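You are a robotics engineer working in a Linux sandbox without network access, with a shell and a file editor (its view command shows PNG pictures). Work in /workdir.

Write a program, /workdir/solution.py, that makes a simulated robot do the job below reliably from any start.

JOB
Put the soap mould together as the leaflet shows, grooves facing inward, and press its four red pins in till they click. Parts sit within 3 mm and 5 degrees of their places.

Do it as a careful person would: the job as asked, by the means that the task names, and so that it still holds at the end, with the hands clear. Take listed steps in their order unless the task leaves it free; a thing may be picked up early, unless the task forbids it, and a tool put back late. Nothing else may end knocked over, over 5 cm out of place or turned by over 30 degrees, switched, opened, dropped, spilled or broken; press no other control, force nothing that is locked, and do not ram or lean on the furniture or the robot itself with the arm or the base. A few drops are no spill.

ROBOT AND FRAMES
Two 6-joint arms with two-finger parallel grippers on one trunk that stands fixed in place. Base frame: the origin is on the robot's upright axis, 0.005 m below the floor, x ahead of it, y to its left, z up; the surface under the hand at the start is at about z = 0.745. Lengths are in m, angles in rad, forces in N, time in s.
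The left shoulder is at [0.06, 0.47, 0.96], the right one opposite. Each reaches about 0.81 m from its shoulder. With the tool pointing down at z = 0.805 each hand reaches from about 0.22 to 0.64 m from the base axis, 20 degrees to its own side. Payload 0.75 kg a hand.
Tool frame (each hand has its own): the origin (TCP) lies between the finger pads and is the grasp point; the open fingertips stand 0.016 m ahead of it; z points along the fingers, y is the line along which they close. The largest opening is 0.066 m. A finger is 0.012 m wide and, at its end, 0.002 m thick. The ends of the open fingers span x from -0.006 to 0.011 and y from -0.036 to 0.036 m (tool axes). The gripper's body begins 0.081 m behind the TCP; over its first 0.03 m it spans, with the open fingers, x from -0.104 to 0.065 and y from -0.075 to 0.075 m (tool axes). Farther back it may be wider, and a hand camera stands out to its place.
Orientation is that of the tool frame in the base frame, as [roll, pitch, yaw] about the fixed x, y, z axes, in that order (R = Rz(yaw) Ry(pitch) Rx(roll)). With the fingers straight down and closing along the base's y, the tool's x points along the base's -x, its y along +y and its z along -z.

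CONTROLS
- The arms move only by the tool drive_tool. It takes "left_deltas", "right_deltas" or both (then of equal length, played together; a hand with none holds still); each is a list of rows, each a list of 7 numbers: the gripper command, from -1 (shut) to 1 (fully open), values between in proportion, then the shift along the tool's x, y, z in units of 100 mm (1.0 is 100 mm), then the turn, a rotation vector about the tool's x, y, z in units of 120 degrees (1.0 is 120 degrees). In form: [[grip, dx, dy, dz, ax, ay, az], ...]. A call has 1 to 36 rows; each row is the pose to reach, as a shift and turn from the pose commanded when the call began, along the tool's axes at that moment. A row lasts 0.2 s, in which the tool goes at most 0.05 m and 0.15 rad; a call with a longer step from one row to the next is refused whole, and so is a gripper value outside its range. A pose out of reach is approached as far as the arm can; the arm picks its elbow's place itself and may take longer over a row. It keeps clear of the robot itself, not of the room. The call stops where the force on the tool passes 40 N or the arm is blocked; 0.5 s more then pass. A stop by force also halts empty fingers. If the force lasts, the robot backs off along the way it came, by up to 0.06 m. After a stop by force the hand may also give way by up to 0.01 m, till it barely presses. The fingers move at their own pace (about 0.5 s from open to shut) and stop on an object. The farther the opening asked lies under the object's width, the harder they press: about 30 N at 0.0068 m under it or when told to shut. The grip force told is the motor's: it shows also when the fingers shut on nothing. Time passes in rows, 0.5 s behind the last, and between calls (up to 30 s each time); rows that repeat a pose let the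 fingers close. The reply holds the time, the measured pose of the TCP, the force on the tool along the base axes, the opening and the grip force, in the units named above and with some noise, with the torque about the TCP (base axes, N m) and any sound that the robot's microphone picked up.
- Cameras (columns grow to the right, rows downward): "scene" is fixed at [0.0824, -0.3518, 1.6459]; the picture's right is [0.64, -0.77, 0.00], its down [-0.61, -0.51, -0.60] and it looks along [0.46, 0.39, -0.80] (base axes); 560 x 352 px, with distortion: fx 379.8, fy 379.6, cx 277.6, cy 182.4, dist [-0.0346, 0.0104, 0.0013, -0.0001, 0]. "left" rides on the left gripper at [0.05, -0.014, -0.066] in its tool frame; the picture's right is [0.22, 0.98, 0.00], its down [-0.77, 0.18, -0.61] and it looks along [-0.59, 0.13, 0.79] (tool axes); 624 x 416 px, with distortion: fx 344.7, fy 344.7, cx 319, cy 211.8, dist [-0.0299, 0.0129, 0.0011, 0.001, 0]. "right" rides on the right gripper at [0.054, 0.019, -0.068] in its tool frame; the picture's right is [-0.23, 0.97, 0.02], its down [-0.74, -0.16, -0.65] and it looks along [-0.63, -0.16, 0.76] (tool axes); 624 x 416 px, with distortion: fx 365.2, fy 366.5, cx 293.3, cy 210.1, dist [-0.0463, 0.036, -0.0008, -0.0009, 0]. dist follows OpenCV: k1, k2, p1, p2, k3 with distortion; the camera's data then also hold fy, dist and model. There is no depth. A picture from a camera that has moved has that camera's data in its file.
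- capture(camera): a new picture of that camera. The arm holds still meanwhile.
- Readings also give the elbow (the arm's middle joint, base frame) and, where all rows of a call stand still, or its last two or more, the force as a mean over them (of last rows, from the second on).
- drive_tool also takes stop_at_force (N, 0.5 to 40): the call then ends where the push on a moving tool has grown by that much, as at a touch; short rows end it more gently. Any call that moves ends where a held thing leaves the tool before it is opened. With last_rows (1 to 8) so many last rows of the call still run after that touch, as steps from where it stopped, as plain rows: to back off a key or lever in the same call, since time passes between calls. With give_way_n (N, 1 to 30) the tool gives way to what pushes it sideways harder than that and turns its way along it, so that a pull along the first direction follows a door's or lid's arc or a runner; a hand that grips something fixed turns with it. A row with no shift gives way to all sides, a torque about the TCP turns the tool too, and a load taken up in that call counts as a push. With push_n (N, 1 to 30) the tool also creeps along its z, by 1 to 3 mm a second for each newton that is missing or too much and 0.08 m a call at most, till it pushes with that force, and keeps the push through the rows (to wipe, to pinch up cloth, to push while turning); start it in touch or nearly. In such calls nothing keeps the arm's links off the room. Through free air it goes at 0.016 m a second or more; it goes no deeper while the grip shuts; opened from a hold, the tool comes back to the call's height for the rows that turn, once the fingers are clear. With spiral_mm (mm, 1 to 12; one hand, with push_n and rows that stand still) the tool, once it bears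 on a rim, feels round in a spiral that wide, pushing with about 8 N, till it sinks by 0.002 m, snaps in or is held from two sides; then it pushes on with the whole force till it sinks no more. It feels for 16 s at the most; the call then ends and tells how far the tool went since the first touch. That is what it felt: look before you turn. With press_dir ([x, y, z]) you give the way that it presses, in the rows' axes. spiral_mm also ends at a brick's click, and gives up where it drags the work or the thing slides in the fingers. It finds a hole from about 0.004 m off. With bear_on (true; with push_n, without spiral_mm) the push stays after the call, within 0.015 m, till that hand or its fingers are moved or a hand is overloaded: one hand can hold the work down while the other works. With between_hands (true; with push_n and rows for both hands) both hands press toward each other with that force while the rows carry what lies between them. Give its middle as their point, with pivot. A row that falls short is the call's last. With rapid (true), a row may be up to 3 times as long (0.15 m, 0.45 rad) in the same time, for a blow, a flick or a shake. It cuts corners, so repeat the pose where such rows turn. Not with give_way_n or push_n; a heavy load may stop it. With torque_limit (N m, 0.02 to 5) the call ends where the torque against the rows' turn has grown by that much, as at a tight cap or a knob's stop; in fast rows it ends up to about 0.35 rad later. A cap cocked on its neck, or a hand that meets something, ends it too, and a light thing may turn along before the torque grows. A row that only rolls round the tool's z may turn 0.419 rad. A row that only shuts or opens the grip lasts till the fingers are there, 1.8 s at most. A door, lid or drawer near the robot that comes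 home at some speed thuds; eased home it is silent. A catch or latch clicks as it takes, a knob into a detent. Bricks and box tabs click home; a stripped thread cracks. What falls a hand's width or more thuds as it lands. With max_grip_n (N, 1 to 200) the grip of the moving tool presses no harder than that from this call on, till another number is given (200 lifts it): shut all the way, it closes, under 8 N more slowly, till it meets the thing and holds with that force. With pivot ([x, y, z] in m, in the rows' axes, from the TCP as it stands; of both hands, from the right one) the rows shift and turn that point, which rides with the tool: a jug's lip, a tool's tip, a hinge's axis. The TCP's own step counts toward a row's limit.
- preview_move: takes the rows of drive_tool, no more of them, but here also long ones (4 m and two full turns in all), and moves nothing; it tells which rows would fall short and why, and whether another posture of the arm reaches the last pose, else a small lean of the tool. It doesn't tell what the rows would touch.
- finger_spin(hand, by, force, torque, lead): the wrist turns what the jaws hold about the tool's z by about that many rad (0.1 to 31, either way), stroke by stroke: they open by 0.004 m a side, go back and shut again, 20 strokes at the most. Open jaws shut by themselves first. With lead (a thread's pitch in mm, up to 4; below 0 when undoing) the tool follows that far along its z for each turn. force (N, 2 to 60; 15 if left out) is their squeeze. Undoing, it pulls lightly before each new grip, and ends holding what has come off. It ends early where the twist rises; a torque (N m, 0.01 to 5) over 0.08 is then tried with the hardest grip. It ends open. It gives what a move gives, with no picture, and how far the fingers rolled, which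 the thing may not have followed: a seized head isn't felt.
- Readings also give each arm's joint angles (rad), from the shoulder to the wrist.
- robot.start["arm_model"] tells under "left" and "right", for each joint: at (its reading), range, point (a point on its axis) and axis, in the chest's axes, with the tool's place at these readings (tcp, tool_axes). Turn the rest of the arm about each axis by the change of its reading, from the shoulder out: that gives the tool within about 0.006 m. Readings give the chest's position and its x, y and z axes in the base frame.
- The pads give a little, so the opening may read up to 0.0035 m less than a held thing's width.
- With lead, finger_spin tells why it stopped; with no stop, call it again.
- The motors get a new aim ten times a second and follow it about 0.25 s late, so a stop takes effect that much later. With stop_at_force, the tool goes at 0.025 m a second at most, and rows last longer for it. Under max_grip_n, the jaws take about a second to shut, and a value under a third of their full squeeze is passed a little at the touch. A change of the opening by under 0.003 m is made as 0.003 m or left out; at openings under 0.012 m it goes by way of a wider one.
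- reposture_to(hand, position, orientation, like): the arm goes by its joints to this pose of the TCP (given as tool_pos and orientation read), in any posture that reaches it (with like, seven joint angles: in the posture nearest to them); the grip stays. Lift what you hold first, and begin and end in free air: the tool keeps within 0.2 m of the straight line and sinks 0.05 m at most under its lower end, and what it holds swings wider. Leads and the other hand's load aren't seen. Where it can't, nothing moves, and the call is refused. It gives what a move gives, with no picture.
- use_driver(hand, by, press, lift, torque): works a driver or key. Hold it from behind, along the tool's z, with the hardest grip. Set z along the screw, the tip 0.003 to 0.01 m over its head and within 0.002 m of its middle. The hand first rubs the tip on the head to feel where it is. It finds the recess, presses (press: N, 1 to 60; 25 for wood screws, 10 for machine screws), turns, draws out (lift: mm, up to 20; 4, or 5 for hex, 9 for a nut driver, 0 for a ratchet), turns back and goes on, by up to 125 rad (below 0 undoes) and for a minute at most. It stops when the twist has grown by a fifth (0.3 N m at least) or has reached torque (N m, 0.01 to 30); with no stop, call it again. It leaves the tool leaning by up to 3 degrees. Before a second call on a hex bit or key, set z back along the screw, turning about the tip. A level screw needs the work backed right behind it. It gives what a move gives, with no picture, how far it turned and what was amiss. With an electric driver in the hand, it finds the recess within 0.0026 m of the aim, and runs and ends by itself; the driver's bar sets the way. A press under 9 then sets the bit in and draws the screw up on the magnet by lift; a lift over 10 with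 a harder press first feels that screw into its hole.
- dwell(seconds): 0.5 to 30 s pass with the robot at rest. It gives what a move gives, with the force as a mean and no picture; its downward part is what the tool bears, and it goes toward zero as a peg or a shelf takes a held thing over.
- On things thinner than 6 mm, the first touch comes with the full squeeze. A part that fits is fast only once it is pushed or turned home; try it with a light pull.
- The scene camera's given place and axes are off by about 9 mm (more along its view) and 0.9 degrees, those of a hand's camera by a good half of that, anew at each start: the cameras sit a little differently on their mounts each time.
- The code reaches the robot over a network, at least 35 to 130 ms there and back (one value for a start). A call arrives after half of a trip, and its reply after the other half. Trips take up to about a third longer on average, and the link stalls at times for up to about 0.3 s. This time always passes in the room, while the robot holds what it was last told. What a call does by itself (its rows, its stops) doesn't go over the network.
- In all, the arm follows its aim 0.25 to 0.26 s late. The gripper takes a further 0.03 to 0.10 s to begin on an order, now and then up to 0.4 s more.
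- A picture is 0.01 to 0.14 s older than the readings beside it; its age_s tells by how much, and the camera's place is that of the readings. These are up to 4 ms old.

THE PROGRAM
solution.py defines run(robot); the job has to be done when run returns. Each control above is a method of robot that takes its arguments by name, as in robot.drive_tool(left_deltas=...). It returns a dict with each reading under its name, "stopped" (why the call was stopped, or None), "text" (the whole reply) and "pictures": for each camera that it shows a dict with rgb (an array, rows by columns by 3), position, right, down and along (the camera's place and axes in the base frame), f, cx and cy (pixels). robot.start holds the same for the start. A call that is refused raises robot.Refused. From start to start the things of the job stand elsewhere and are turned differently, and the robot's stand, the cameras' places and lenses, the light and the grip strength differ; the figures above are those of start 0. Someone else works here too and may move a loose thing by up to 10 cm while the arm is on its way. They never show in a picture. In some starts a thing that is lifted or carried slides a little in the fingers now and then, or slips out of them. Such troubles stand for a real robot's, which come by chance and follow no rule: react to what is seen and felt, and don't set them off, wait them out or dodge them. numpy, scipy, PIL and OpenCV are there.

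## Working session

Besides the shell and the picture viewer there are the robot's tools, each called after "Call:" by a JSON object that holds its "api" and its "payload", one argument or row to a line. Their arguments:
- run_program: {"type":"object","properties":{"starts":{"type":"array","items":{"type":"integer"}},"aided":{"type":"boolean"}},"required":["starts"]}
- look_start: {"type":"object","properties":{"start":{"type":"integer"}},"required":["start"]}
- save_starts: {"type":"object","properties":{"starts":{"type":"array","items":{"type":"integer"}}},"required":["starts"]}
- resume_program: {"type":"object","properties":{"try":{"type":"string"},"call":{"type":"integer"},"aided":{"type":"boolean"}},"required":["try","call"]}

Start 0 reads:
time: 0.0
left_tool_pos: [0.3239, 0.1416, 0.9997]
left_orientation: [3.124, -0.014, 3.14]
left_ft_force: [0.2, 0.5, 0.9]
left_wrist_torque: [-0.01, -0.03, 0.01]
left_opening: 0.066
left_gripper_force: 0.2
left_joint angles: [0.894, 0.237, 0.0, 1.461, 0.002, 1.466, 0.89]
left_elbow: [0.1401, 0.3699, 1.2381]
right_tool_pos: [0.3204, -0.1478, 1.0218]
right_orientation: [-3.124, -0.014, -3.136]
right_ft_force: [0.5, -0.2, -0.5]
right_wrist_torque: [0.01, 0.05, -0.01]
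right_opening: 0.066
right_gripper_force: 0.1
right_joint angles: [0.89, 0.206, 0.0, 1.431, 0.0, 1.527, 0.885]
right_elbow: [0.135, -0.3771, 1.2411]
chest position: [-0.0001, 0.0001, 0.9601]
chest axes: [[1.0, 0.0, 0.0], [0.0, 1.0, 0.0], [0.0, 0.0, 1.0]]
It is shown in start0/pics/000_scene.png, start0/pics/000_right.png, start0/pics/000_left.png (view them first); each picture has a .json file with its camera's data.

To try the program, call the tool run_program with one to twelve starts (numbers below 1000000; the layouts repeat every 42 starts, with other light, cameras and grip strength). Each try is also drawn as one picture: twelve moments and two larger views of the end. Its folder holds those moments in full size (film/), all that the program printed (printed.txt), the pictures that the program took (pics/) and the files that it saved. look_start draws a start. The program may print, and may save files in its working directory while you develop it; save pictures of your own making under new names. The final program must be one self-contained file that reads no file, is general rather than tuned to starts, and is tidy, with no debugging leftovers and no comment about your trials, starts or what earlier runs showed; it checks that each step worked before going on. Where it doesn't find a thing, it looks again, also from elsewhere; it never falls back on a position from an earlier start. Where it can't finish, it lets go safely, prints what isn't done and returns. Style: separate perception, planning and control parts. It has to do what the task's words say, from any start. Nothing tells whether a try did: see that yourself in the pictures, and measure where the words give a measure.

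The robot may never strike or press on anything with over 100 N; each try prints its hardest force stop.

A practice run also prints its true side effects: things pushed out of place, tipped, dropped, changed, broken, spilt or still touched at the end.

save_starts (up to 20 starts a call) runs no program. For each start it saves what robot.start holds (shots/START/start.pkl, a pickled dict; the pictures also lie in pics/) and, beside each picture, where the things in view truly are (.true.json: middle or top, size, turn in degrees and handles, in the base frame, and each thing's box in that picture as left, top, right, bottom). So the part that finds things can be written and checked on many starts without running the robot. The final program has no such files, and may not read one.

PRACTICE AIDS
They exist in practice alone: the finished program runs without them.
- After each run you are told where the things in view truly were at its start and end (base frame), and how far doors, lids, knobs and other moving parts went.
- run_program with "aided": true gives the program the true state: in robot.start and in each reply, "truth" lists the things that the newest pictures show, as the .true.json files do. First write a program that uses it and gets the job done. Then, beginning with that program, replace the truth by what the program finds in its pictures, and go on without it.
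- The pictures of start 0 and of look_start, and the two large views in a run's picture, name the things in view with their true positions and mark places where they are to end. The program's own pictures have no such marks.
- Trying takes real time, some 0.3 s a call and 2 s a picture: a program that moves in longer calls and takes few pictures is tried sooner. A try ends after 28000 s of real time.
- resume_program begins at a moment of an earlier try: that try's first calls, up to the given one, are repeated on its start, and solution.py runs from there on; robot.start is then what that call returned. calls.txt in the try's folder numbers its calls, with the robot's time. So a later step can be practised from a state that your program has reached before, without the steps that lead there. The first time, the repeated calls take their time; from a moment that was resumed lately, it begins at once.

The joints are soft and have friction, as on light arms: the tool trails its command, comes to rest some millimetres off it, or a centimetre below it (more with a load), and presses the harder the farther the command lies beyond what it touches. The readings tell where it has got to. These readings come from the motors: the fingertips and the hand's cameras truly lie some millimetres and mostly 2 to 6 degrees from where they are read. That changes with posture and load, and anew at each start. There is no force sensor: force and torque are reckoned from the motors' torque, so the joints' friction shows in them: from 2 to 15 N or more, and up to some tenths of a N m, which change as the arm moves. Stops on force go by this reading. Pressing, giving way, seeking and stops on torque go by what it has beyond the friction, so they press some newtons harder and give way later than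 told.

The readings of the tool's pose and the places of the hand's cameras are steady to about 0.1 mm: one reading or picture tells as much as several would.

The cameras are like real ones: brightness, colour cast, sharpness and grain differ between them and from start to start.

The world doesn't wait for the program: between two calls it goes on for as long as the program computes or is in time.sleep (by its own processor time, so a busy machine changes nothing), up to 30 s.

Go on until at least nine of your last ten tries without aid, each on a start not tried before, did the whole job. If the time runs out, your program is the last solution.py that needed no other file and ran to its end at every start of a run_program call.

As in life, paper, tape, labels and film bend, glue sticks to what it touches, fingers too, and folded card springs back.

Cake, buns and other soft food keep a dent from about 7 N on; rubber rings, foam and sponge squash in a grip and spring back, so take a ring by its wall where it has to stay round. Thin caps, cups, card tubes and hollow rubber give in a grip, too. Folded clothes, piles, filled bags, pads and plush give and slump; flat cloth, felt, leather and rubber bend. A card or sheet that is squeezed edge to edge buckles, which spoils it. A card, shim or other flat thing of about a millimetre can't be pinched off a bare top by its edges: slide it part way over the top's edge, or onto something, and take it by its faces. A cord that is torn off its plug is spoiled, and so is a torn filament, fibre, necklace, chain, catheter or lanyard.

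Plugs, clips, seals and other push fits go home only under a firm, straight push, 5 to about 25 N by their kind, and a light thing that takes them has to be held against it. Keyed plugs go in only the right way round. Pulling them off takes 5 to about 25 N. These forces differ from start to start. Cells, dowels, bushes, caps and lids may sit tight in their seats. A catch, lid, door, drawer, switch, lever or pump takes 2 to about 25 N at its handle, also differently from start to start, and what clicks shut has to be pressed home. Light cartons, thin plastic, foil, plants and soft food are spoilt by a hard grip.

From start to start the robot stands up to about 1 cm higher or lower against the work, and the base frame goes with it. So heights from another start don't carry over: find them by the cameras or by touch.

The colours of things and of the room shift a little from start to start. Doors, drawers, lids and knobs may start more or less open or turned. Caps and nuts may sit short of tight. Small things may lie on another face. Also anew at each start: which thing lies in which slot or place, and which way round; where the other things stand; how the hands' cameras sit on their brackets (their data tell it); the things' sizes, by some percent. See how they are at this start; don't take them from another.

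```bash
cd /workdir; ls -laR . | head -50; cat start0/pics/*.json; nproc; free -g; python3 -V; pip list 2>/dev/null
```

```text
.:
total 16
drwxr-xr-x  4 agent agent 4096 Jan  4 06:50 .
drwxr-xr-x 22 root  root  4096 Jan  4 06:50 ..
drwxr-xr-x  2 agent agent 4096 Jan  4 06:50 pics
drwxr-xr-x  3 agent agent 4096 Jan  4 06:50 start0

./pics:
total 8
drwxr-xr-x 2 agent agent 4096 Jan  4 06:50 .
drwxr-xr-x 4 agent agent 4096 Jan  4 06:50 ..

./start0:
total 12
drwxr-xr-x 3 agent agent 4096 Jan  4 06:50 .
drwxr-xr-x 4 agent agent 4096 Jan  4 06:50 ..
drwxr-xr-x 2 agent agent 4096 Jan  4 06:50 pics

./start0/pics:
total 1076
drwxr-xr-x 2 agent agent   4096 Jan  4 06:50 .
drwxr-xr-x 3 agent agent   4096 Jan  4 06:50 ..
-rw-r--r-- 1 agent agent    275 Jan  1  1970 000_left.json
-rw-r--r-- 1 agent agent 358561 Jan  1  1970 000_left.png
-rw-r--r-- 1 agent agent    277 Jan  1  1970 000_right.json
-rw-r--r-- 1 agent agent 361060 Jan  1  1970 000_right.png
-rw-r--r-- 1 agent agent    277 Jan  1  1970 000_scene.json
-rw-r--r-- 1 agent agent 354308 Jan  1  1970 000_scene.png
{"position": [0.2752, 0.1262, 1.0646], "right": [-0.2188, 0.9756, 0.0171], "down": [0.7832, 0.1651, 0.5993], "along": [0.5819, 0.1446, -0.8002], "f": 344.7, "cx": 319.0, "cy": 211.8, "fy": 344.7, "dist": [-0.0299, 0.0129, 0.0011, 0.001, 0], "model": "radial", "age_s": 0.117}{"position": [0.2665, -0.1271, 1.0915], "right": [0.2211, 0.9746, -0.0354], "down": [0.7544, -0.1479, 0.6395], "along": [0.618, -0.168, -0.768], "f": 365.2, "cx": 293.3, "cy": 210.1, "fy": 366.5, "dist": [-0.0463, 0.036, -0.0008, -0.0009, 0], "model": "radial", "age_s": 0.129}{"position": [0.0824, -0.3518, 1.6459], "right": [0.642, -0.7667, 0.0], "down": [-0.6116, -0.5121, -0.6031], "along": [0.4624, 0.3872, -0.7977], "f": 379.8, "cx": 277.6, "cy":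 182.4, "fy": 379.6, "dist": [-0.0346, 0.0104, 0.0013, -0.0001, 0], "model": "radial", "age_s": 0.111}2
               total        used        free      shared  buff/cache   available
Mem:               3           0           3           0           0           3
Swap:              0           0           0
Python 3.13.15
```

View /workdir/start0/pics/000_scene.png

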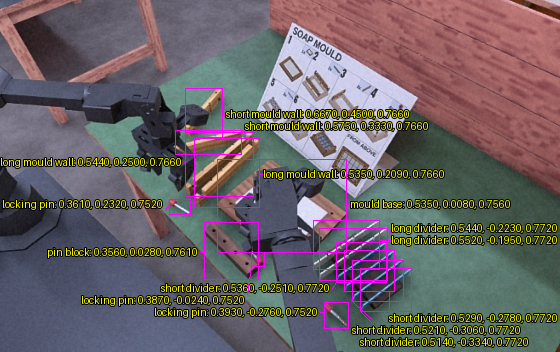

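View /workdir/start0/pics/000_right.png

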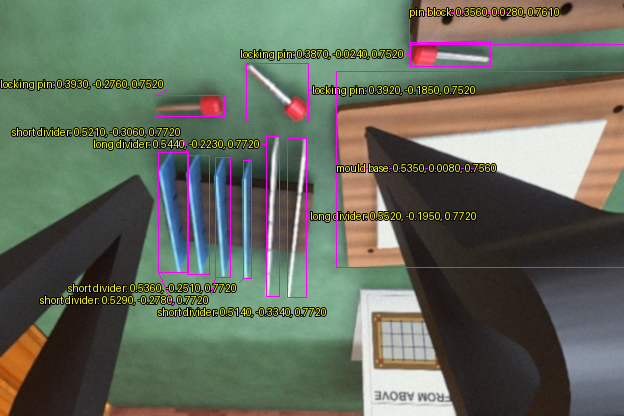

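View /workdir/start0/pics/000_left.png

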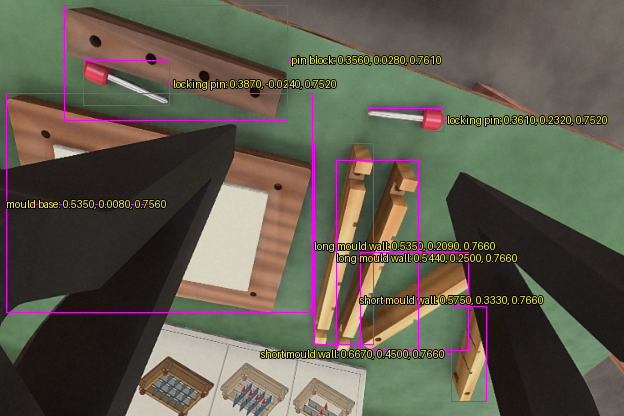

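Call:
{"api": "save_starts", "payload": {
  "starts": [0,1,2,3,4,5,6,7,8,9,10,11,12,13,14,15,16,17,18,19]
}}

```text
shots/0: start.pkl, pics/000_scene.true.json, pics/000_right.true.json, pics/000_left.true.json
shots/1: start.pkl, pics/000_scene.true.json, pics/000_right.true.json, pics/000_left.true.json
shots/2: start.pkl, pics/000_scene.true.json, pics/000_right.true.json, pics/000_left.true.json
shots/3: start.pkl, pics/000_scene.true.json, pics/000_right.true.json, pics/000_left.true.json
shots/4: start.pkl, pics/000_scene.true.json, pics/000_right.true.json, pics/000_left.true.json
shots/5: start.pkl, pics/000_scene.true.json, pics/000_right.true.json, pics/000_left.true.json
shots/6: start.pkl, pics/000_scene.true.json, pics/000_right.true.json, pics/000_left.true.json
shots/7: start.pkl, pics/000_scene.true.json, pics/000_right.true.json, pics/000_left.true.json
shots/8: start.pkl, pics/000_scene.true.json, pics/000_right.true.json, pics/000_left.true.json
shots/9: start.pkl, pics/000_scene.true.json, pics/000_right.true.json, pics/000_left.true.json
shots/10: start.pkl, pics/000_scene.true.json, pics/000_right.true.json, pics/000_left.true.json
shots/11: start.pkl, pics/000_scene.true.json, pics/000_right.true.json, pics/000_left.true.json
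shots/12: start.pkl, pics/000_scene.true.json, pics/000_right.true.json, pics/000_left.true.json
shots/13: start.pkl, pics/000_scene.true.json, pics/000_right.true.json, pics/000_left.true.json
shots/14: start.pkl, pics/000_scene.true.json, pics/000_right.true.json, pics/000_left.true.json
shots/15: start.pkl, pics/000_scene.true.json, pics/000_right.true.json, pics/000_left.true.json
shots/16: start.pkl, pics/000_scene.true.json, pics/000_right.true.json, pics/000_left.true.json
shots/17: start.pkl, pics/000_scene.true.json, pics/000_right.true.json, pics/000_left.true.json
shots/18: start.pkl, pics/000_scene.true.json, pics/000_right.true.json, pics/000_left.true.json
shots/19: start.pkl, pics/000_scene.true.json, pics/000_right.true.json, pics/000_left.true.json
```

Call:
{"api": "look_start", "payload": {
  "start": 1
}}

```text
time: 0.0
left_tool_pos: [0.3729, 0.1877, 0.994]
left_orientation: [3.126, -0.016, 3.14]
left_ft_force: [-0.5, 0.4, -0.5]
left_wrist_torque: [0.02, 0.02, 0.02]
left_opening: 0.0659
left_gripper_force: 0.1
left_joint angles: [0.735, 0.239, 0.0, 1.477, 0.0, 1.447, 0.731]
left_elbow: [0.1561, 0.3839, 1.2369]
right_tool_pos: [0.3796, -0.1715, 0.9772]
right_orientation: [-3.124, -0.016, -3.136]
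right_ft_force: [-1.2, 0.2, -0.2]
right_wrist_torque: [0.0, 0.04, -0.01]
right_opening: 0.0659
right_gripper_force: 0.1
right_joint angles: [0.752, 0.304, 0.0, 1.44, -0.002, 1.422, 0.747]
right_elbow: [0.1671, -0.3699, 1.2291]
chest position: [0.0002, 0.0001, 0.9598]
chest axes: [[1.0, 0.0, 0.0], [0.0, 1.0, 0.0], [0.0, 0.0, 1.0]]
pictures: runs/002_start1/pics/000_scene.png, runs/002_start1/pics/000_right.png, runs/002_start1/pics/000_left.png
```

View /workdir/runs/002_start1/pics/000_scene.png

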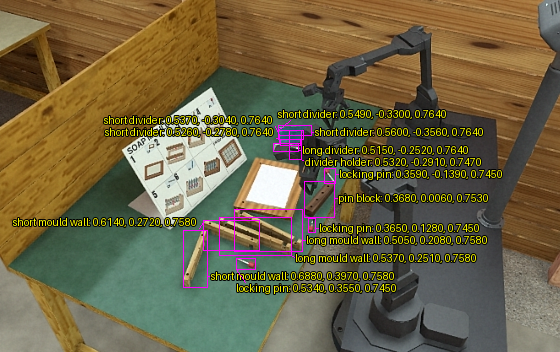

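```bash
cd /workdir; mkdir -p tools tmp; cat > tools/mont.py <<'E'
import sys,cv2,numpy as np
def mont(files,out,cols=3,scale=1.0):
    ims=[cv2.imread(f) if isinstance(f,str) else f for f in files]
    ims=[cv2.resize(i,None,fx=scale,fy=scale,interpolation=cv2.INTER_AREA if scale<1 else cv2.INTER_CUBIC) for i in ims]
    h=max(i.shape[0] for i in ims);w=max(i.shape[1] for i in ims)
    rows=(len(ims)+cols-1)//cols
    M=np.zeros((rows*h,cols*w,3),np.uint8)
    for k,i in enumerate(ims):
        M[(k//cols)*h:(k//cols)*h+i.shape[0],(k%cols)*w:(k%cols)*w+i.shape[1]]=i
    cv2.imwrite(out,M)
if __name__=='__main__':
    mont(sys.argv[4:],sys.argv[1],int(sys.argv[2]),float(sys.argv[3]))
E
python3 tools/mont.py tmp/m.png 3 1 shots/{0,1,2,3,4,5,6,7,8}/pics/000_scene.png
python3 - <<'E'
import json,pickle
for s in range(20):
    T={}
    L=[]
    for c in ['scene','left','right']:
        for t in json.load(open(f'shots/{s}/pics/000_{c}.true.json'))['things']:
            k=(t['name'],tuple(t['centre']))
            T[k]=t
    d=pickle.load(open(f'shots/{s}/start.pkl','rb'))
    print('start',s,d['pictures']['scene']['position'],d['pictures']['scene']['f'],d['pictures']['scene']['rgb'].shape,d['pictures']['left']['rgb'].shape,d['pictures']['left']['f'])
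    if s<5:
      for k in sorted(T): t=T[k]; print('   ',t['name'],t['centre'],t['size'],t['yaw'],t['tilt'])
E
```

```text
start 0 [ 0.0824 -0.3518  1.6459] 379.8 (352, 560, 3) (416, 624, 3) 344.7
    locking pin [0.361, 0.232, 0.752] [0.019, 0.019, 0.07] -144.0 84
    locking pin [0.387, -0.024, 0.752] [0.019, 0.019, 0.07] 135.0 84
    locking pin [0.392, -0.185, 0.752] [0.019, 0.019, 0.07] 157.0 84
    locking pin [0.393, -0.276, 0.752] [0.019, 0.019, 0.07] -155.0 84
    long divider [0.544, -0.223, 0.772] [0.219, 0.003, 0.037] 165.0 0
    long divider [0.552, -0.195, 0.772] [0.219, 0.003, 0.037] 165.0 0
    long mould wall [0.535, 0.209, 0.766] [0.27, 0.015, 0.042] 4.0 0
    long mould wall [0.544, 0.25, 0.766] [0.27, 0.015, 0.042] 1.0 0
    mould base [0.535, 0.008, 0.756] [0.288, 0.223, 0.022] -92.0 0
    pin block [0.356, 0.028, 0.761] [0.173, 0.035, 0.033] -96.0 0
    short divider [0.514, -0.334, 0.772] [0.155, 0.003, 0.037] 165.0 0
    short divider [0.521, -0.306, 0.772] [0.155, 0.003, 0.037] 165.0 0
    short divider [0.529, -0.278, 0.772] [0.155, 0.003, 0.037] 165.0 0
    short divider [0.536, -0.251, 0.772] [0.155, 0.003, 0.037] 165.0 0
    short mould wall [0.575, 0.333, 0.766] [0.207, 0.015, 0.042] -30.0 0
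    short mould wall [0.667, 0.45, 0.766] [0.207, 0.015, 0.042] -165.0 0
start 1 [0.1698 1.2828 2.0427] 491.5 (352, 560, 3) (416, 624, 3) 306.1
    divider holder [0.532, -0.291, 0.747] [0.173, 0.094, 0.019] -67.0 0
    locking pin [0.359, -0.139, 0.745] [0.019, 0.019, 0.069] -168.0 84
    locking pin [0.365, 0.128, 0.745] [0.019, 0.019, 0.069] -149.0 84
    locking pin [0.383, -0.221, 0.745] [0.019, 0.019, 0.069] 139.0 84
    locking pin [0.534, 0.355, 0.745] [0.019, 0.019, 0.069] -13.0 84
    long divider [0.504, -0.226, 0.764] [0.214, 0.003, 0.037] -157.0 0
    long divider [0.515, -0.252, 0.764] [0.214, 0.003, 0.037] -157.0 0
    long mould wall [0.505, 0.208, 0.758] [0.265, 0.015, 0.041] -15.0 0
    long mould wall [0.537, 0.251, 0.758] [0.265, 0.015, 0.041] -9.0 0
    pin block [0.368, 0.006, 0.753] [0.169, 0.034, 0.032] -106.0 0
    short divider [0.526, -0.278, 0.764] [0.152, 0.003, 0.037] -157.0 0
    short divider [0.537, -0.304, 0.764] [0.152, 0.003, 0.037] -157.0 0
    short divider [0.549, -0.33, 0.764] [0.152, 0.003, 0.037] -157.0 0
    short divider [0.56, -0.356, 0.764] [0.152, 0.003, 0.037] -157.0 0
    short mould wall [0.614, 0.272, 0.758] [0.203, 0.015, 0.041] -8.0 0
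    short mould wall [0.688, 0.397, 0.758] [0.203, 0.015, 0.041] 97.0 0
start 2 [ 0.1309 -0.4932  1.5749] 430.6 (352, 560, 3) (416, 624, 3) 318.6
    locking pin [0.245, 0.094, 0.754] [0.02, 0.02, 0.072] -140.0 84
    locking pin [0.376, -0.151, 0.754] [0.02, 0.02, 0.072] -87.0 84
    locking pin [0.383, 0.238, 0.754] [0.02, 0.02, 0.072] 74.0 84
    locking pin [0.412, -0.169, 0.754] [0.02, 0.02, 0.072] 76.0 84
    long divider [0.591, -0.131, 0.775] [0.223, 0.003, 0.038] -179.0 0
    long divider [0.591, -0.102, 0.775] [0.223, 0.003, 0.038] 1.0 0
    long mould wall [0.409, 0.272, 0.768] [0.276, 0.016, 0.043] 8.0 0
    long mould wall [0.416, 0.333, 0.768] [0.276, 0.016, 0.043] -1.0 0
    mould base [0.459, 0.083, 0.758] [0.294, 0.227, 0.023] -76.0 0
    pin block [0.299, 0.044, 0.764] [0.176, 0.035, 0.033] -76.0 0
    short divider [0.592, -0.161, 0.775] [0.159, 0.003, 0.038] -179.0 0
    short divider [0.593, -0.22, 0.775] [0.159, 0.003, 0.038] -180.0 0
    short divider [0.593, -0.19, 0.775] [0.159, 0.003, 0.038] -179.0 0
    short divider [0.594, -0.249, 0.775] [0.159, 0.003, 0.038] -179.0 0
    short mould wall [0.246, 0.247, 0.768] [0.212, 0.016, 0.043] -80.0 0
    short mould wall [0.324, 0.483, 0.768] [0.212, 0.016, 0.043] -148.0 0
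start 3 [0.2829 0.8304 1.449 ] 341.0 (352, 560, 3) (416, 624, 3) 296.4
    divider holder [0.581, -0.273, 0.754] [0.178, 0.097, 0.019] -76.0 0
    locking pin [0.356, 0.192, 0.752] [0.019, 0.019, 0.071] 93.0 84
    locking pin [0.387, 0.224, 0.752] [0.019, 0.019, 0.071] 53.0 84
    locking pin [0.405, -0.089, 0.752] [0.019, 0.019, 0.071] 94.0 84
    locking pin [0.407, -0.258, 0.752] [0.019, 0.019, 0.071] -147.0 84
    long divider [0.563, -0.203, 0.772] [0.221, 0.003, 0.038] -166.0 0
    long divider [0.57, -0.231, 0.772] [0.221, 0.003, 0.038] -166.0 0
    long mould wall [0.521, 0.269, 0.766] [0.273, 0.016, 0.043] 9.0 0
    long mould wall [0.557, 0.395, 0.766] [0.273, 0.016, 0.043] 19.0 0
    pin block [0.363, -0.016, 0.761] [0.174, 0.035, 0.033] -80.0 0
    short divider [0.577, -0.259, 0.772] [0.157, 0.003, 0.038] -166.0 0
    short divider [0.584, -0.288, 0.772] [0.157, 0.003, 0.038] -166.0 0
    short divider [0.591, -0.316, 0.772] [0.157, 0.003, 0.038] -166.0 0
    short divider [0.598, -0.344, 0.772] [0.157, 0.003, 0.038] -166.0 0
    short mould wall [0.418, 0.311, 0.766] [0.209, 0.016, 0.043] 14.0 0
    short mould wall [0.487, 0.466, 0.766] [0.209, 0.016, 0.043] 6.0 0
start 4 [0.2385 0.2005 1.8209] 333.2 (352, 560, 3) (416, 624, 3) 295.0
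    divider holder [0.525, -0.334, 0.753] [0.173, 0.094, 0.019] -88.0 0
    locking pin [0.301, -0.146, 0.751] [0.019, 0.019, 0.069] -149.0 84
    locking pin [0.319, -0.062, 0.751] [0.019, 0.019, 0.069] 4.0 84
    locking pin [0.348, -0.224, 0.751] [0.019, 0.019, 0.069] -66.0 84
    locking pin [0.378, 0.099, 0.751] [0.019, 0.019, 0.069] -159.0 84
    long divider [0.522, -0.264, 0.77] [0.214, 0.003, 0.037] 2.0 0
    long divider [0.523, -0.292, 0.77] [0.214, 0.003, 0.037] -178.0 0
    long mould wall [0.487, 0.187, 0.764] [0.265, 0.015, 0.041] -14.0 0
    long mould wall [0.536, 0.244, 0.764] [0.265, 0.015, 0.041] 165.0 0
    pin block [0.329, 0.031, 0.759] [0.169, 0.034, 0.032] -94.0 0
    short divider [0.524, -0.32, 0.77] [0.152, 0.003, 0.037] -178.0 0
    short divider [0.525, -0.348, 0.77] [0.152, 0.003, 0.037] -178.0 0
    short divider [0.526, -0.376, 0.77] [0.152, 0.003, 0.037] -178.0 0
    short divider [0.527, -0.405, 0.77] [0.152, 0.003, 0.037] -178.0 0
    short mould wall [0.526, 0.41, 0.764] [0.203, 0.015, 0.041] 106.0 0
    short mould wall [0.556, 0.275, 0.764] [0.203, 0.015, 0.041] -16.0 0
start 5 [0.2473 0.7278 1.4483] 373.4 (352, 560, 3) (416, 624, 3) 365.6
start 6 [ 0.0579 -0.1963  2.2054] 472.3 (352, 560, 3) (416, 624, 3) 379.3
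start 7 [0.0867 0.8193 1.5223] 480.3 (352, 560, 3) (416, 624, 3) 367.6
start 8 [ 0.3593 -0.5476  1.6019] 314.4 (352, 560, 3) (416, 624, 3) 367.6
start 9 [0.0428 0.4188 1.7024] 467.0 (352, 560, 3) (416, 624, 3) 361.1
start 10 [ 0.0777 -0.4251  1.4786] 481.8 (352, 560, 3) (416, 624, 3) 325.9
start 11 [-0.0067  1.1153  2.137 ] 472.3 (352, 560, 3) (416, 624, 3) 370.1
start 12 [0.1768 0.2277 1.7839] 420.7 (352, 560, 3) (416, 624, 3) 334.3
start 13 [-0.2815  0.6901  1.6964] 477.1 (352, 560, 3) (416, 624, 3) 333.3
start 14 [0.1123 0.782  1.3994] 405.7 (352, 560, 3) (416, 624, 3) 333.9
start 15 [0.3777 0.8315 1.7774] 477.1 (352, 560, 3) (416, 624, 3) 363.6
start 16 [ 0.3222 -0.5802  1.5905] 369.6 (352, 560, 3) (416, 624, 3) 320.7
start 17 [-0.5114  0.6585  1.5209] 467.7 (352, 560, 3) (416, 624, 3) 317.5
start 18 [0.189  0.5196 1.6793] 356.5 (352, 560, 3) (416, 624, 3) 339.0
start 19 [-0.3074  0.9741  2.0803] 481.8 (352, 560, 3) (416, 624, 3) 335.6
```

View /workdir/tmp/m.png

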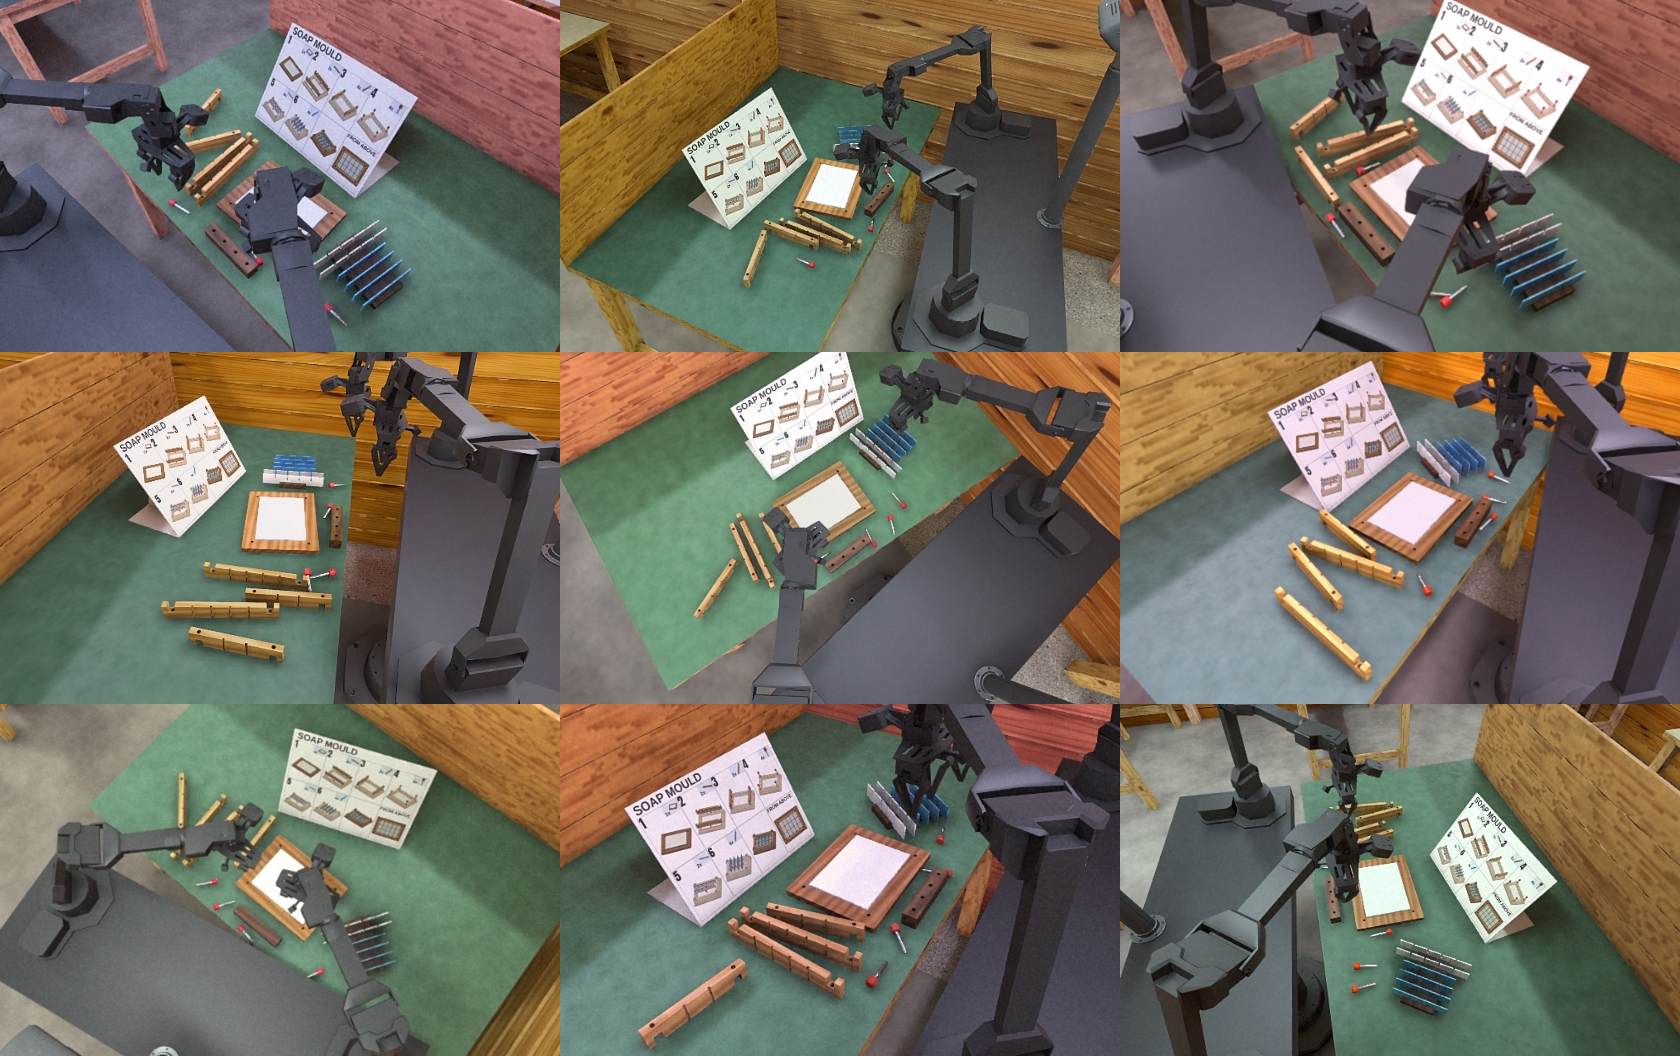

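```bash
cd /workdir; python3 tools/mont.py tmp/m.png 3 1 shots/{9,10,11,12,13,14,15,16,17}/pics/000_scene.png
cat > solution.py <<'E'
import numpy as np, pickle, os, sys, time
from scipy.spatial.transform import Rotation as Rot

def pose(r,h):
    return np.array(r[h+'_tool_pos']),Rot.from_euler('xyz',r[h+'_orientation']).as_matrix()
def down(yaw,pitch=0):
    return Rot.from_euler('z',yaw).as_matrix()@Rot.from_euler('y',-pitch).as_matrix()@np.diag([-1.,1,-1])
def run(robot):
    print(os.getcwd(), sys.version, [a for a in dir(robot) if not a.startswith('_')])
    cmd={h:pose(robot.start,h) for h in ('left','right')}
    log=[]
    def move(h,p,R,g=1):
        p0,R0=cmd[h]
        d=R0.T@(np.array(p)-p0); w=Rot.from_matrix(R0.T@R).as_rotvec()
        n=int(max(np.linalg.norm(d)/0.03,np.linalg.norm(w)/0.12))+1
        rows=[[g,*(d*(i+1)/n/0.1),*(w*(i+1)/n/np.radians(120))] for i in range(n)]
        rows.append(rows[-1])
        t=time.time()
        r=robot.drive_tool(**{h+'_deltas':[[float(x) for x in q] for q in rows]})
        cmd[h]=(np.array(p),R)
        print('MOVE',h,p,time.time()-t,list(r['pictures'].keys()));print(r['text'])
        t=time.time()
        c=robot.capture(camera=h)
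        print('CAP',time.time()-t,list(c.keys()));print(c['text'])
        log.append(c)
    move('right',[0.3,-0.35,1.0],down(0))
    move('left',[0.50,0.03,0.95],down(0,0.3))
    move('left',[0.58,0.08,0.93],down(0,0.35))
    move('left',[0.58,-0.08,0.93],down(0,0.35))
    move('left',[0.45,0.0,0.95],down(0,-0.4))
    move('left',[0.48,0.3,0.92],down(0,-0.4))
    move('left',[0.53,0.25,0.87],down(-1.5,0))
    move('left',[0.53,0.15,0.87],down(1.2,0))
    move('right',[0.52,-0.15,0.87],down(-1.2,0))
    move('right',[0.52,-0.38,0.87],down(1.5,0))
    robot.capture(camera='scene')
    pickle.dump(log,open('log.pkl','wb'))
E
```

```text
(no output)
```

View /workdir/tmp/m.png

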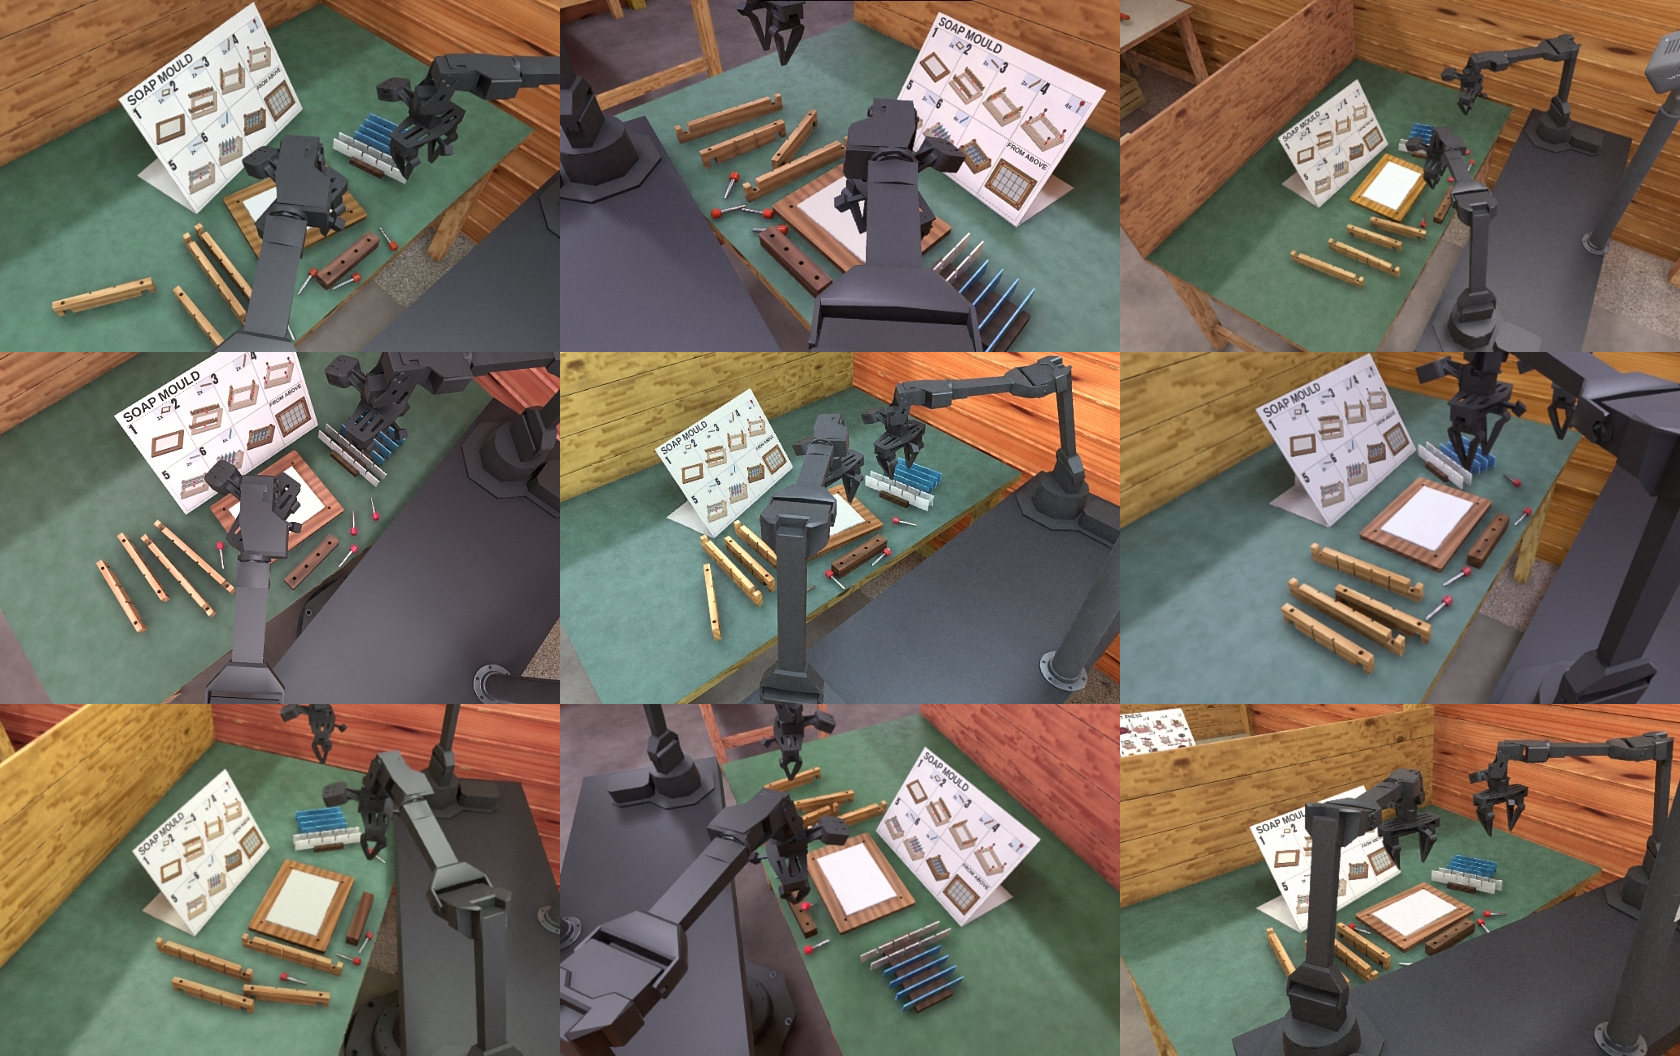

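Call:
{"api": "run_program", "payload": {
  "starts": [0],
  "aided": true
}}

```text
start 0: the program ran to its end; ended at 30 s after 21 calls; force stops 0; side effects: none; picture: runs/003_start0/film.png
truly, at the start (base frame, m): long mould wall middle [0.535, 0.209, 0.766], turned 4.0 degrees; short mould wall middle [0.575, 0.333, 0.766], turned -30.0 degrees; long mould wall middle [0.544, 0.25, 0.766], turned 1.0 degrees; short mould wall middle [0.667, 0.45, 0.766], turned -165.0 degrees; long divider middle [0.552, -0.195, 0.772], turned 165.0 degrees; long divider middle [0.544, -0.223, 0.772], turned 165.0 degrees; short divider middle [0.536, -0.251, 0.772], turned 165.0 degrees; short divider middle [0.529, -0.278, 0.772], turned 165.0 degrees; short divider middle [0.521, -0.306, 0.772], turned 165.0 degrees; short divider middle [0.514, -0.334, 0.772], turned 165.0 degrees; locking pin middle [0.361, 0.232, 0.752], turned -144.0 degrees; locking pin middle [0.392, -0.185, 0.752], turned 157.0 degrees; locking pin middle [0.387, -0.024, 0.752], turned 135.0 degrees; locking pin middle [0.393, -0.276, 0.752], turned -155.0 degrees; pin block middle [0.356, 0.028, 0.761], turned -96.0 degrees; mould base middle [0.535, 0.008, 0.756], turned -92.0 degrees
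truly, at the end (base frame, m): long mould wall middle [0.535, 0.209, 0.766], turned 4.0 degrees; short mould wall middle [0.575, 0.333, 0.766], turned -30.0 degrees; long mould wall middle [0.544, 0.25, 0.766], turned 1.0 degrees; short mould wall middle [0.667, 0.45, 0.766], turned -165.0 degrees; long divider middle [0.552, -0.195, 0.772], turned 165.0 degrees; long divider middle [0.544, -0.223, 0.772], turned 165.0 degrees; short divider middle [0.536, -0.251, 0.772], turned 165.0 degrees; short divider middle [0.529, -0.278, 0.772], turned 165.0 degrees; short divider middle [0.521, -0.306, 0.772], turned 165.0 degrees; short divider middle [0.514, -0.334, 0.772], turned 165.0 degrees; locking pin middle [0.361, 0.232, 0.752], turned -144.0 degrees; locking pin middle [0.392, -0.185, 0.752], turned 157.0 degrees; locking pin middle [0.387, -0.024, 0.752], turned 135.0 degrees; locking pin middle [0.393, -0.276, 0.752], turned -155.0 degrees; divider holder middle [0.533, -0.264, 0.755], turned -105.0 degrees; mould base middle [0.535, 0.008, 0.756], turned -92.0 degrees
oint angles: [0.354, 0.497, 0.0, 1.484, 0.028, 1.187, 1.539]
left_elbow: [0.2428, 0.4018, 1.195]
right_tool_pos: [0.3008, -0.3486, 1.0004]
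right_orientation: [3.138, 0.0, 3.141]
right_ft_force: [4.2, 3.6, 1.4]
right_wrist_torque: [-0.1, 0.05, -0.05]
right_opening: 0.066
right_gripper_force: 0.0
right_joint angles: [0.464, -0.272, 0.0, 2.061, 0.003, 1.353, 0.464]
right_elbow: [0.039, -0.4811, 1.265]
left joints allow a turn about the tool's z of: [4.538, -1.396]
chest position: [-0.0001, 0.0001, 0.9601]
chest axes: [[1.0, 0.0, 0.0], [0.0, 1.0, 0.0], [0.0, 0.0, 1.0]]
CAP 0.6603281497955322 ['stopped', 'text', 'taken', 'truth', 'pictures']
taken
MOVE right [0.52, -0.15, 0.87] 1.9210774898529053 []
time: 24.4
left_tool_pos: [0.4943, 0.3034, 0.8752]
left_orientation: [3.114, -0.026, -1.944]
left_ft_force: [-7.4, 4.1, 0.0]
left_wrist_torque: [0.0, -0.07, -0.12]
left_opening: 0.066
left_gripper_force: 0.1
left_joint angles: [0.354, 0.499, 0.0, 1.484, 0.028, 1.187, 1.539]
left_elbow: [0.2428, 0.4018, 1.195]
right_tool_pos: [0.5195, -0.1519, 0.8697]
right_orientation: [-3.14, -0.005, 1.946]
right_ft_force: [-11.8, -8.2, -0.7]
right_wrist_torque: [0.0, -0.08, 0.12]
right_opening: 0.066
right_gripper_force: 0.0
right_joint angles: [0.604, 0.838, 0.0, 0.89, 0.007, 1.414, 1.798]
right_elbow: [0.2772, -0.3211, 1.1159]
right joints allow a turn about the tool's z of: [1.222, -4.712]
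chest position: [-0.0001, 0.0001, 0.9601]
chest axes: [[1.0, 0.0, 0.0], [0.0, 1.0, 0.0], [0.0, 0.0, 1.0]]
CAP 0.5427892208099365 ['stopped', 'text', 'taken', 'truth', 'pictures']
taken
MOVE right [0.52, -0.38, 0.87] 3.0217580795288086 []
time: 29.9
left_tool_pos: [0.4943, 0.3034, 0.8752]
left_orientation: [3.114, -0.026, -1.944]
left_ft_force: [-8.8, 3.6, 0.1]
left_wrist_torque: [0.0, -0.11, -0.07]
left_opening: 0.066
left_gripper_force: 0.1
left_joint angles: [0.354, 0.499, 0.0, 1.484, 0.028, 1.187, 1.539]
left_elbow: [0.244, 0.4021, 1.195]
right_tool_pos: [0.5195, -0.3759, 0.8609]
right_orientation: [3.122, 0.007, -1.648]
right_ft_force: [10.1, 3.1, -2.4]
right_wrist_torque: [-0.05, 0.06, -0.09]
right_opening: 0.066
right_gripper_force: 0.1
right_joint angles: [0.197, 0.524, 0.0, 1.492, 0.012, 1.143, -1.302]
right_elbow: [0.2581, -0.43, 1.1901]
right joints allow a turn about the tool's z of: [4.363, -1.745]
chest position: [-0.0001, 0.0001, 0.9601]
chest axes: [[1.0, 0.0, 0.0], [0.0, 1.0, 0.0], [0.0, 0.0, 1.0]]
CAP 0.6766955852508545 ['stopped', 'text', 'taken', 'truth', 'pictures']
taken
```

```bash
cd /workdir; ls -R runs/003_start0 | head -70; cat runs/003_start0/calls.txt | cut -c1-200; head -30 runs/003_start0/printed.txt; grep -A3 MOVE runs/003_start0/printed.txt; python3 tools/mont.py tmp/m.png 3 1 $(ls runs/003_start0/pics/*.png | grep -v 000_ | head -9)
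```

```text
runs/003_start0:
calls.txt
film
film.png
log.pkl
pics
printed.txt
solution.py

runs/003_start0/film:
00_0s.png
01_6s.png
02_6s.png
03_12s.png
04_12s.png
05_21s.png
06_21s.png
07_30s.png
08_30s.png
09_30s.png
10_30s.png
11_30s.png

runs/003_start0/pics:
000_left.json
000_left.png
000_right.json
000_right.png
000_scene.json
000_scene.png
002_right.json
002_right.png
004_left.json
004_left.png
007_left.json
007_left.png
009_left.json
009_left.png
011_left.json
011_left.png
014_left.json
014_left.png
016_left.json
016_left.png
019_left.json
019_left.png
021_right.json
021_right.png
024_right.json
024_right.png
025_scene.json
025_scene.png
1 2.2 s drive_tool
2 2.2 s capture
3 4.7 s drive_tool
4 4.8 s capture
5 6.2 s drive_tool
6 6.3 s capture
7 7.1 s drive_tool
8 7.2 s capture
9 9.4 s drive_tool
10 9.4 s capture
11 12.4 s drive_tool
12 12.5 s capture
13 15.9 s drive_tool
14 15.9 s capture
15 21.3 s drive_tool
16 21.4 s capture
17 24.4 s drive_tool
18 24.5 s capture
19 29.9 s drive_tool
20 29.9 s capture
21 30.0 s capture
/workdir/runs/003_start0 3.13.15 (main, Aug  5 2026, 12:25:43) [GCC 15.3.0] ['Refused', 'start']
MOVE right [0.3, -0.35, 1.0] 1.2625226974487305 []
time: 2.2
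left_tool_pos: [0.3236, 0.1419, 0.9997]
left_orientation: [3.122, -0.016, 3.14]
left_ft_force: [-2.0, 1.4, -0.4]
left_wrist_torque: [-0.08, -0.04, -0.03]
left_opening: 0.066
left_gripper_force: 0.1
left_joint angles: [0.894, 0.237, 0.0, 1.461, 0.002, 1.468, 0.89]
left_elbow: [0.1401, 0.3699, 1.2381]
right_tool_pos: [0.3009, -0.3487, 1.0005]
right_orientation: [3.138, 0.0, 3.139]
right_ft_force: [5.4, 3.6, 1.8]
right_wrist_torque: [-0.1, 0.04, -0.09]
right_opening: 0.066
right_gripper_force: 0.1
right_joint angles: [0.464, -0.272, 0.0, 2.061, 0.003, 1.353, 0.464]
right_elbow: [0.0391, -0.4799, 1.265]
right joints allow a turn about the tool's z of: [2.618, -3.491]
chest position: [-0.0001, 0.0001, 0.9601]
chest axes: [[1.0, 0.0, 0.0], [0.0, 1.0, 0.0], [0.0, 0.0, 1.0]]
CAP 0.5768225193023682 ['stopped', 'text', 'taken', 'truth', 'pictures']
taken
MOVE left [0.5, 0.03, 0.95] 1.4609739780426025 []
time: 4.7
left_tool_pos: [0.4892, 0.0315, 0.9533]
left_orientation: [3.14, 0.278, 3.138]
left_ft_force: [-3.6, 2.1, 0.2]
left_wrist_torque: [-0.12, -0.02, 0.04]
MOVE right [0.3, -0.35, 1.0] 1.2625226974487305 []
time: 2.2
left_tool_pos: [0.3236, 0.1419, 0.9997]
left_orientation: [3.122, -0.016, 3.14]
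--
MOVE left [0.5, 0.03, 0.95] 1.4609739780426025 []
time: 4.7
left_tool_pos: [0.4892, 0.0315, 0.9533]
left_orientation: [3.14, 0.278, 3.138]
--
MOVE left [0.58, 0.08, 0.93] 0.9179370403289795 []
time: 6.2
left_tool_pos: [0.5491, 0.075, 0.921]
left_orientation: [3.129, 0.302, 3.136]
--
MOVE left [0.58, -0.08, 0.93] 0.48827028274536133 []
time: 7.1
left_tool_pos: [0.5498, 0.0745, 0.9353]
left_orientation: [-3.14, 0.316, -3.137]
--
MOVE left [0.45, 0.0, 0.95] 1.328068733215332 []
time: 9.4
left_tool_pos: [0.4184, 0.1499, 0.949]
left_orientation: [3.135, -0.442, -3.138]
--
MOVE left [0.48, 0.3, 0.92] 1.702437162399292 []
time: 12.4
left_tool_pos: [0.4482, 0.4495, 0.9241]
left_orientation: [-3.123, -0.44, 3.135]
--
MOVE left [0.53, 0.25, 0.87] 1.9553616046905518 []
time: 15.9
left_tool_pos: [0.4953, 0.4018, 0.869]
left_orientation: [-3.095, 0.009, 1.656]
--
MOVE left [0.53, 0.15, 0.87] 2.981172561645508 []
time: 21.3
left_tool_pos: [0.4943, 0.3035, 0.8753]
left_orientation: [3.114, -0.026, -1.944]
--
MOVE right [0.52, -0.15, 0.87] 1.9210774898529053 []
time: 24.4
left_tool_pos: [0.4943, 0.3034, 0.8752]
left_orientation: [3.114, -0.026, -1.944]
--
MOVE right [0.52, -0.38, 0.87] 3.0217580795288086 []
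time: 29.9
left_tool_pos: [0.4943, 0.3034, 0.8752]
left_orientation: [3.114, -0.026, -1.944]
```

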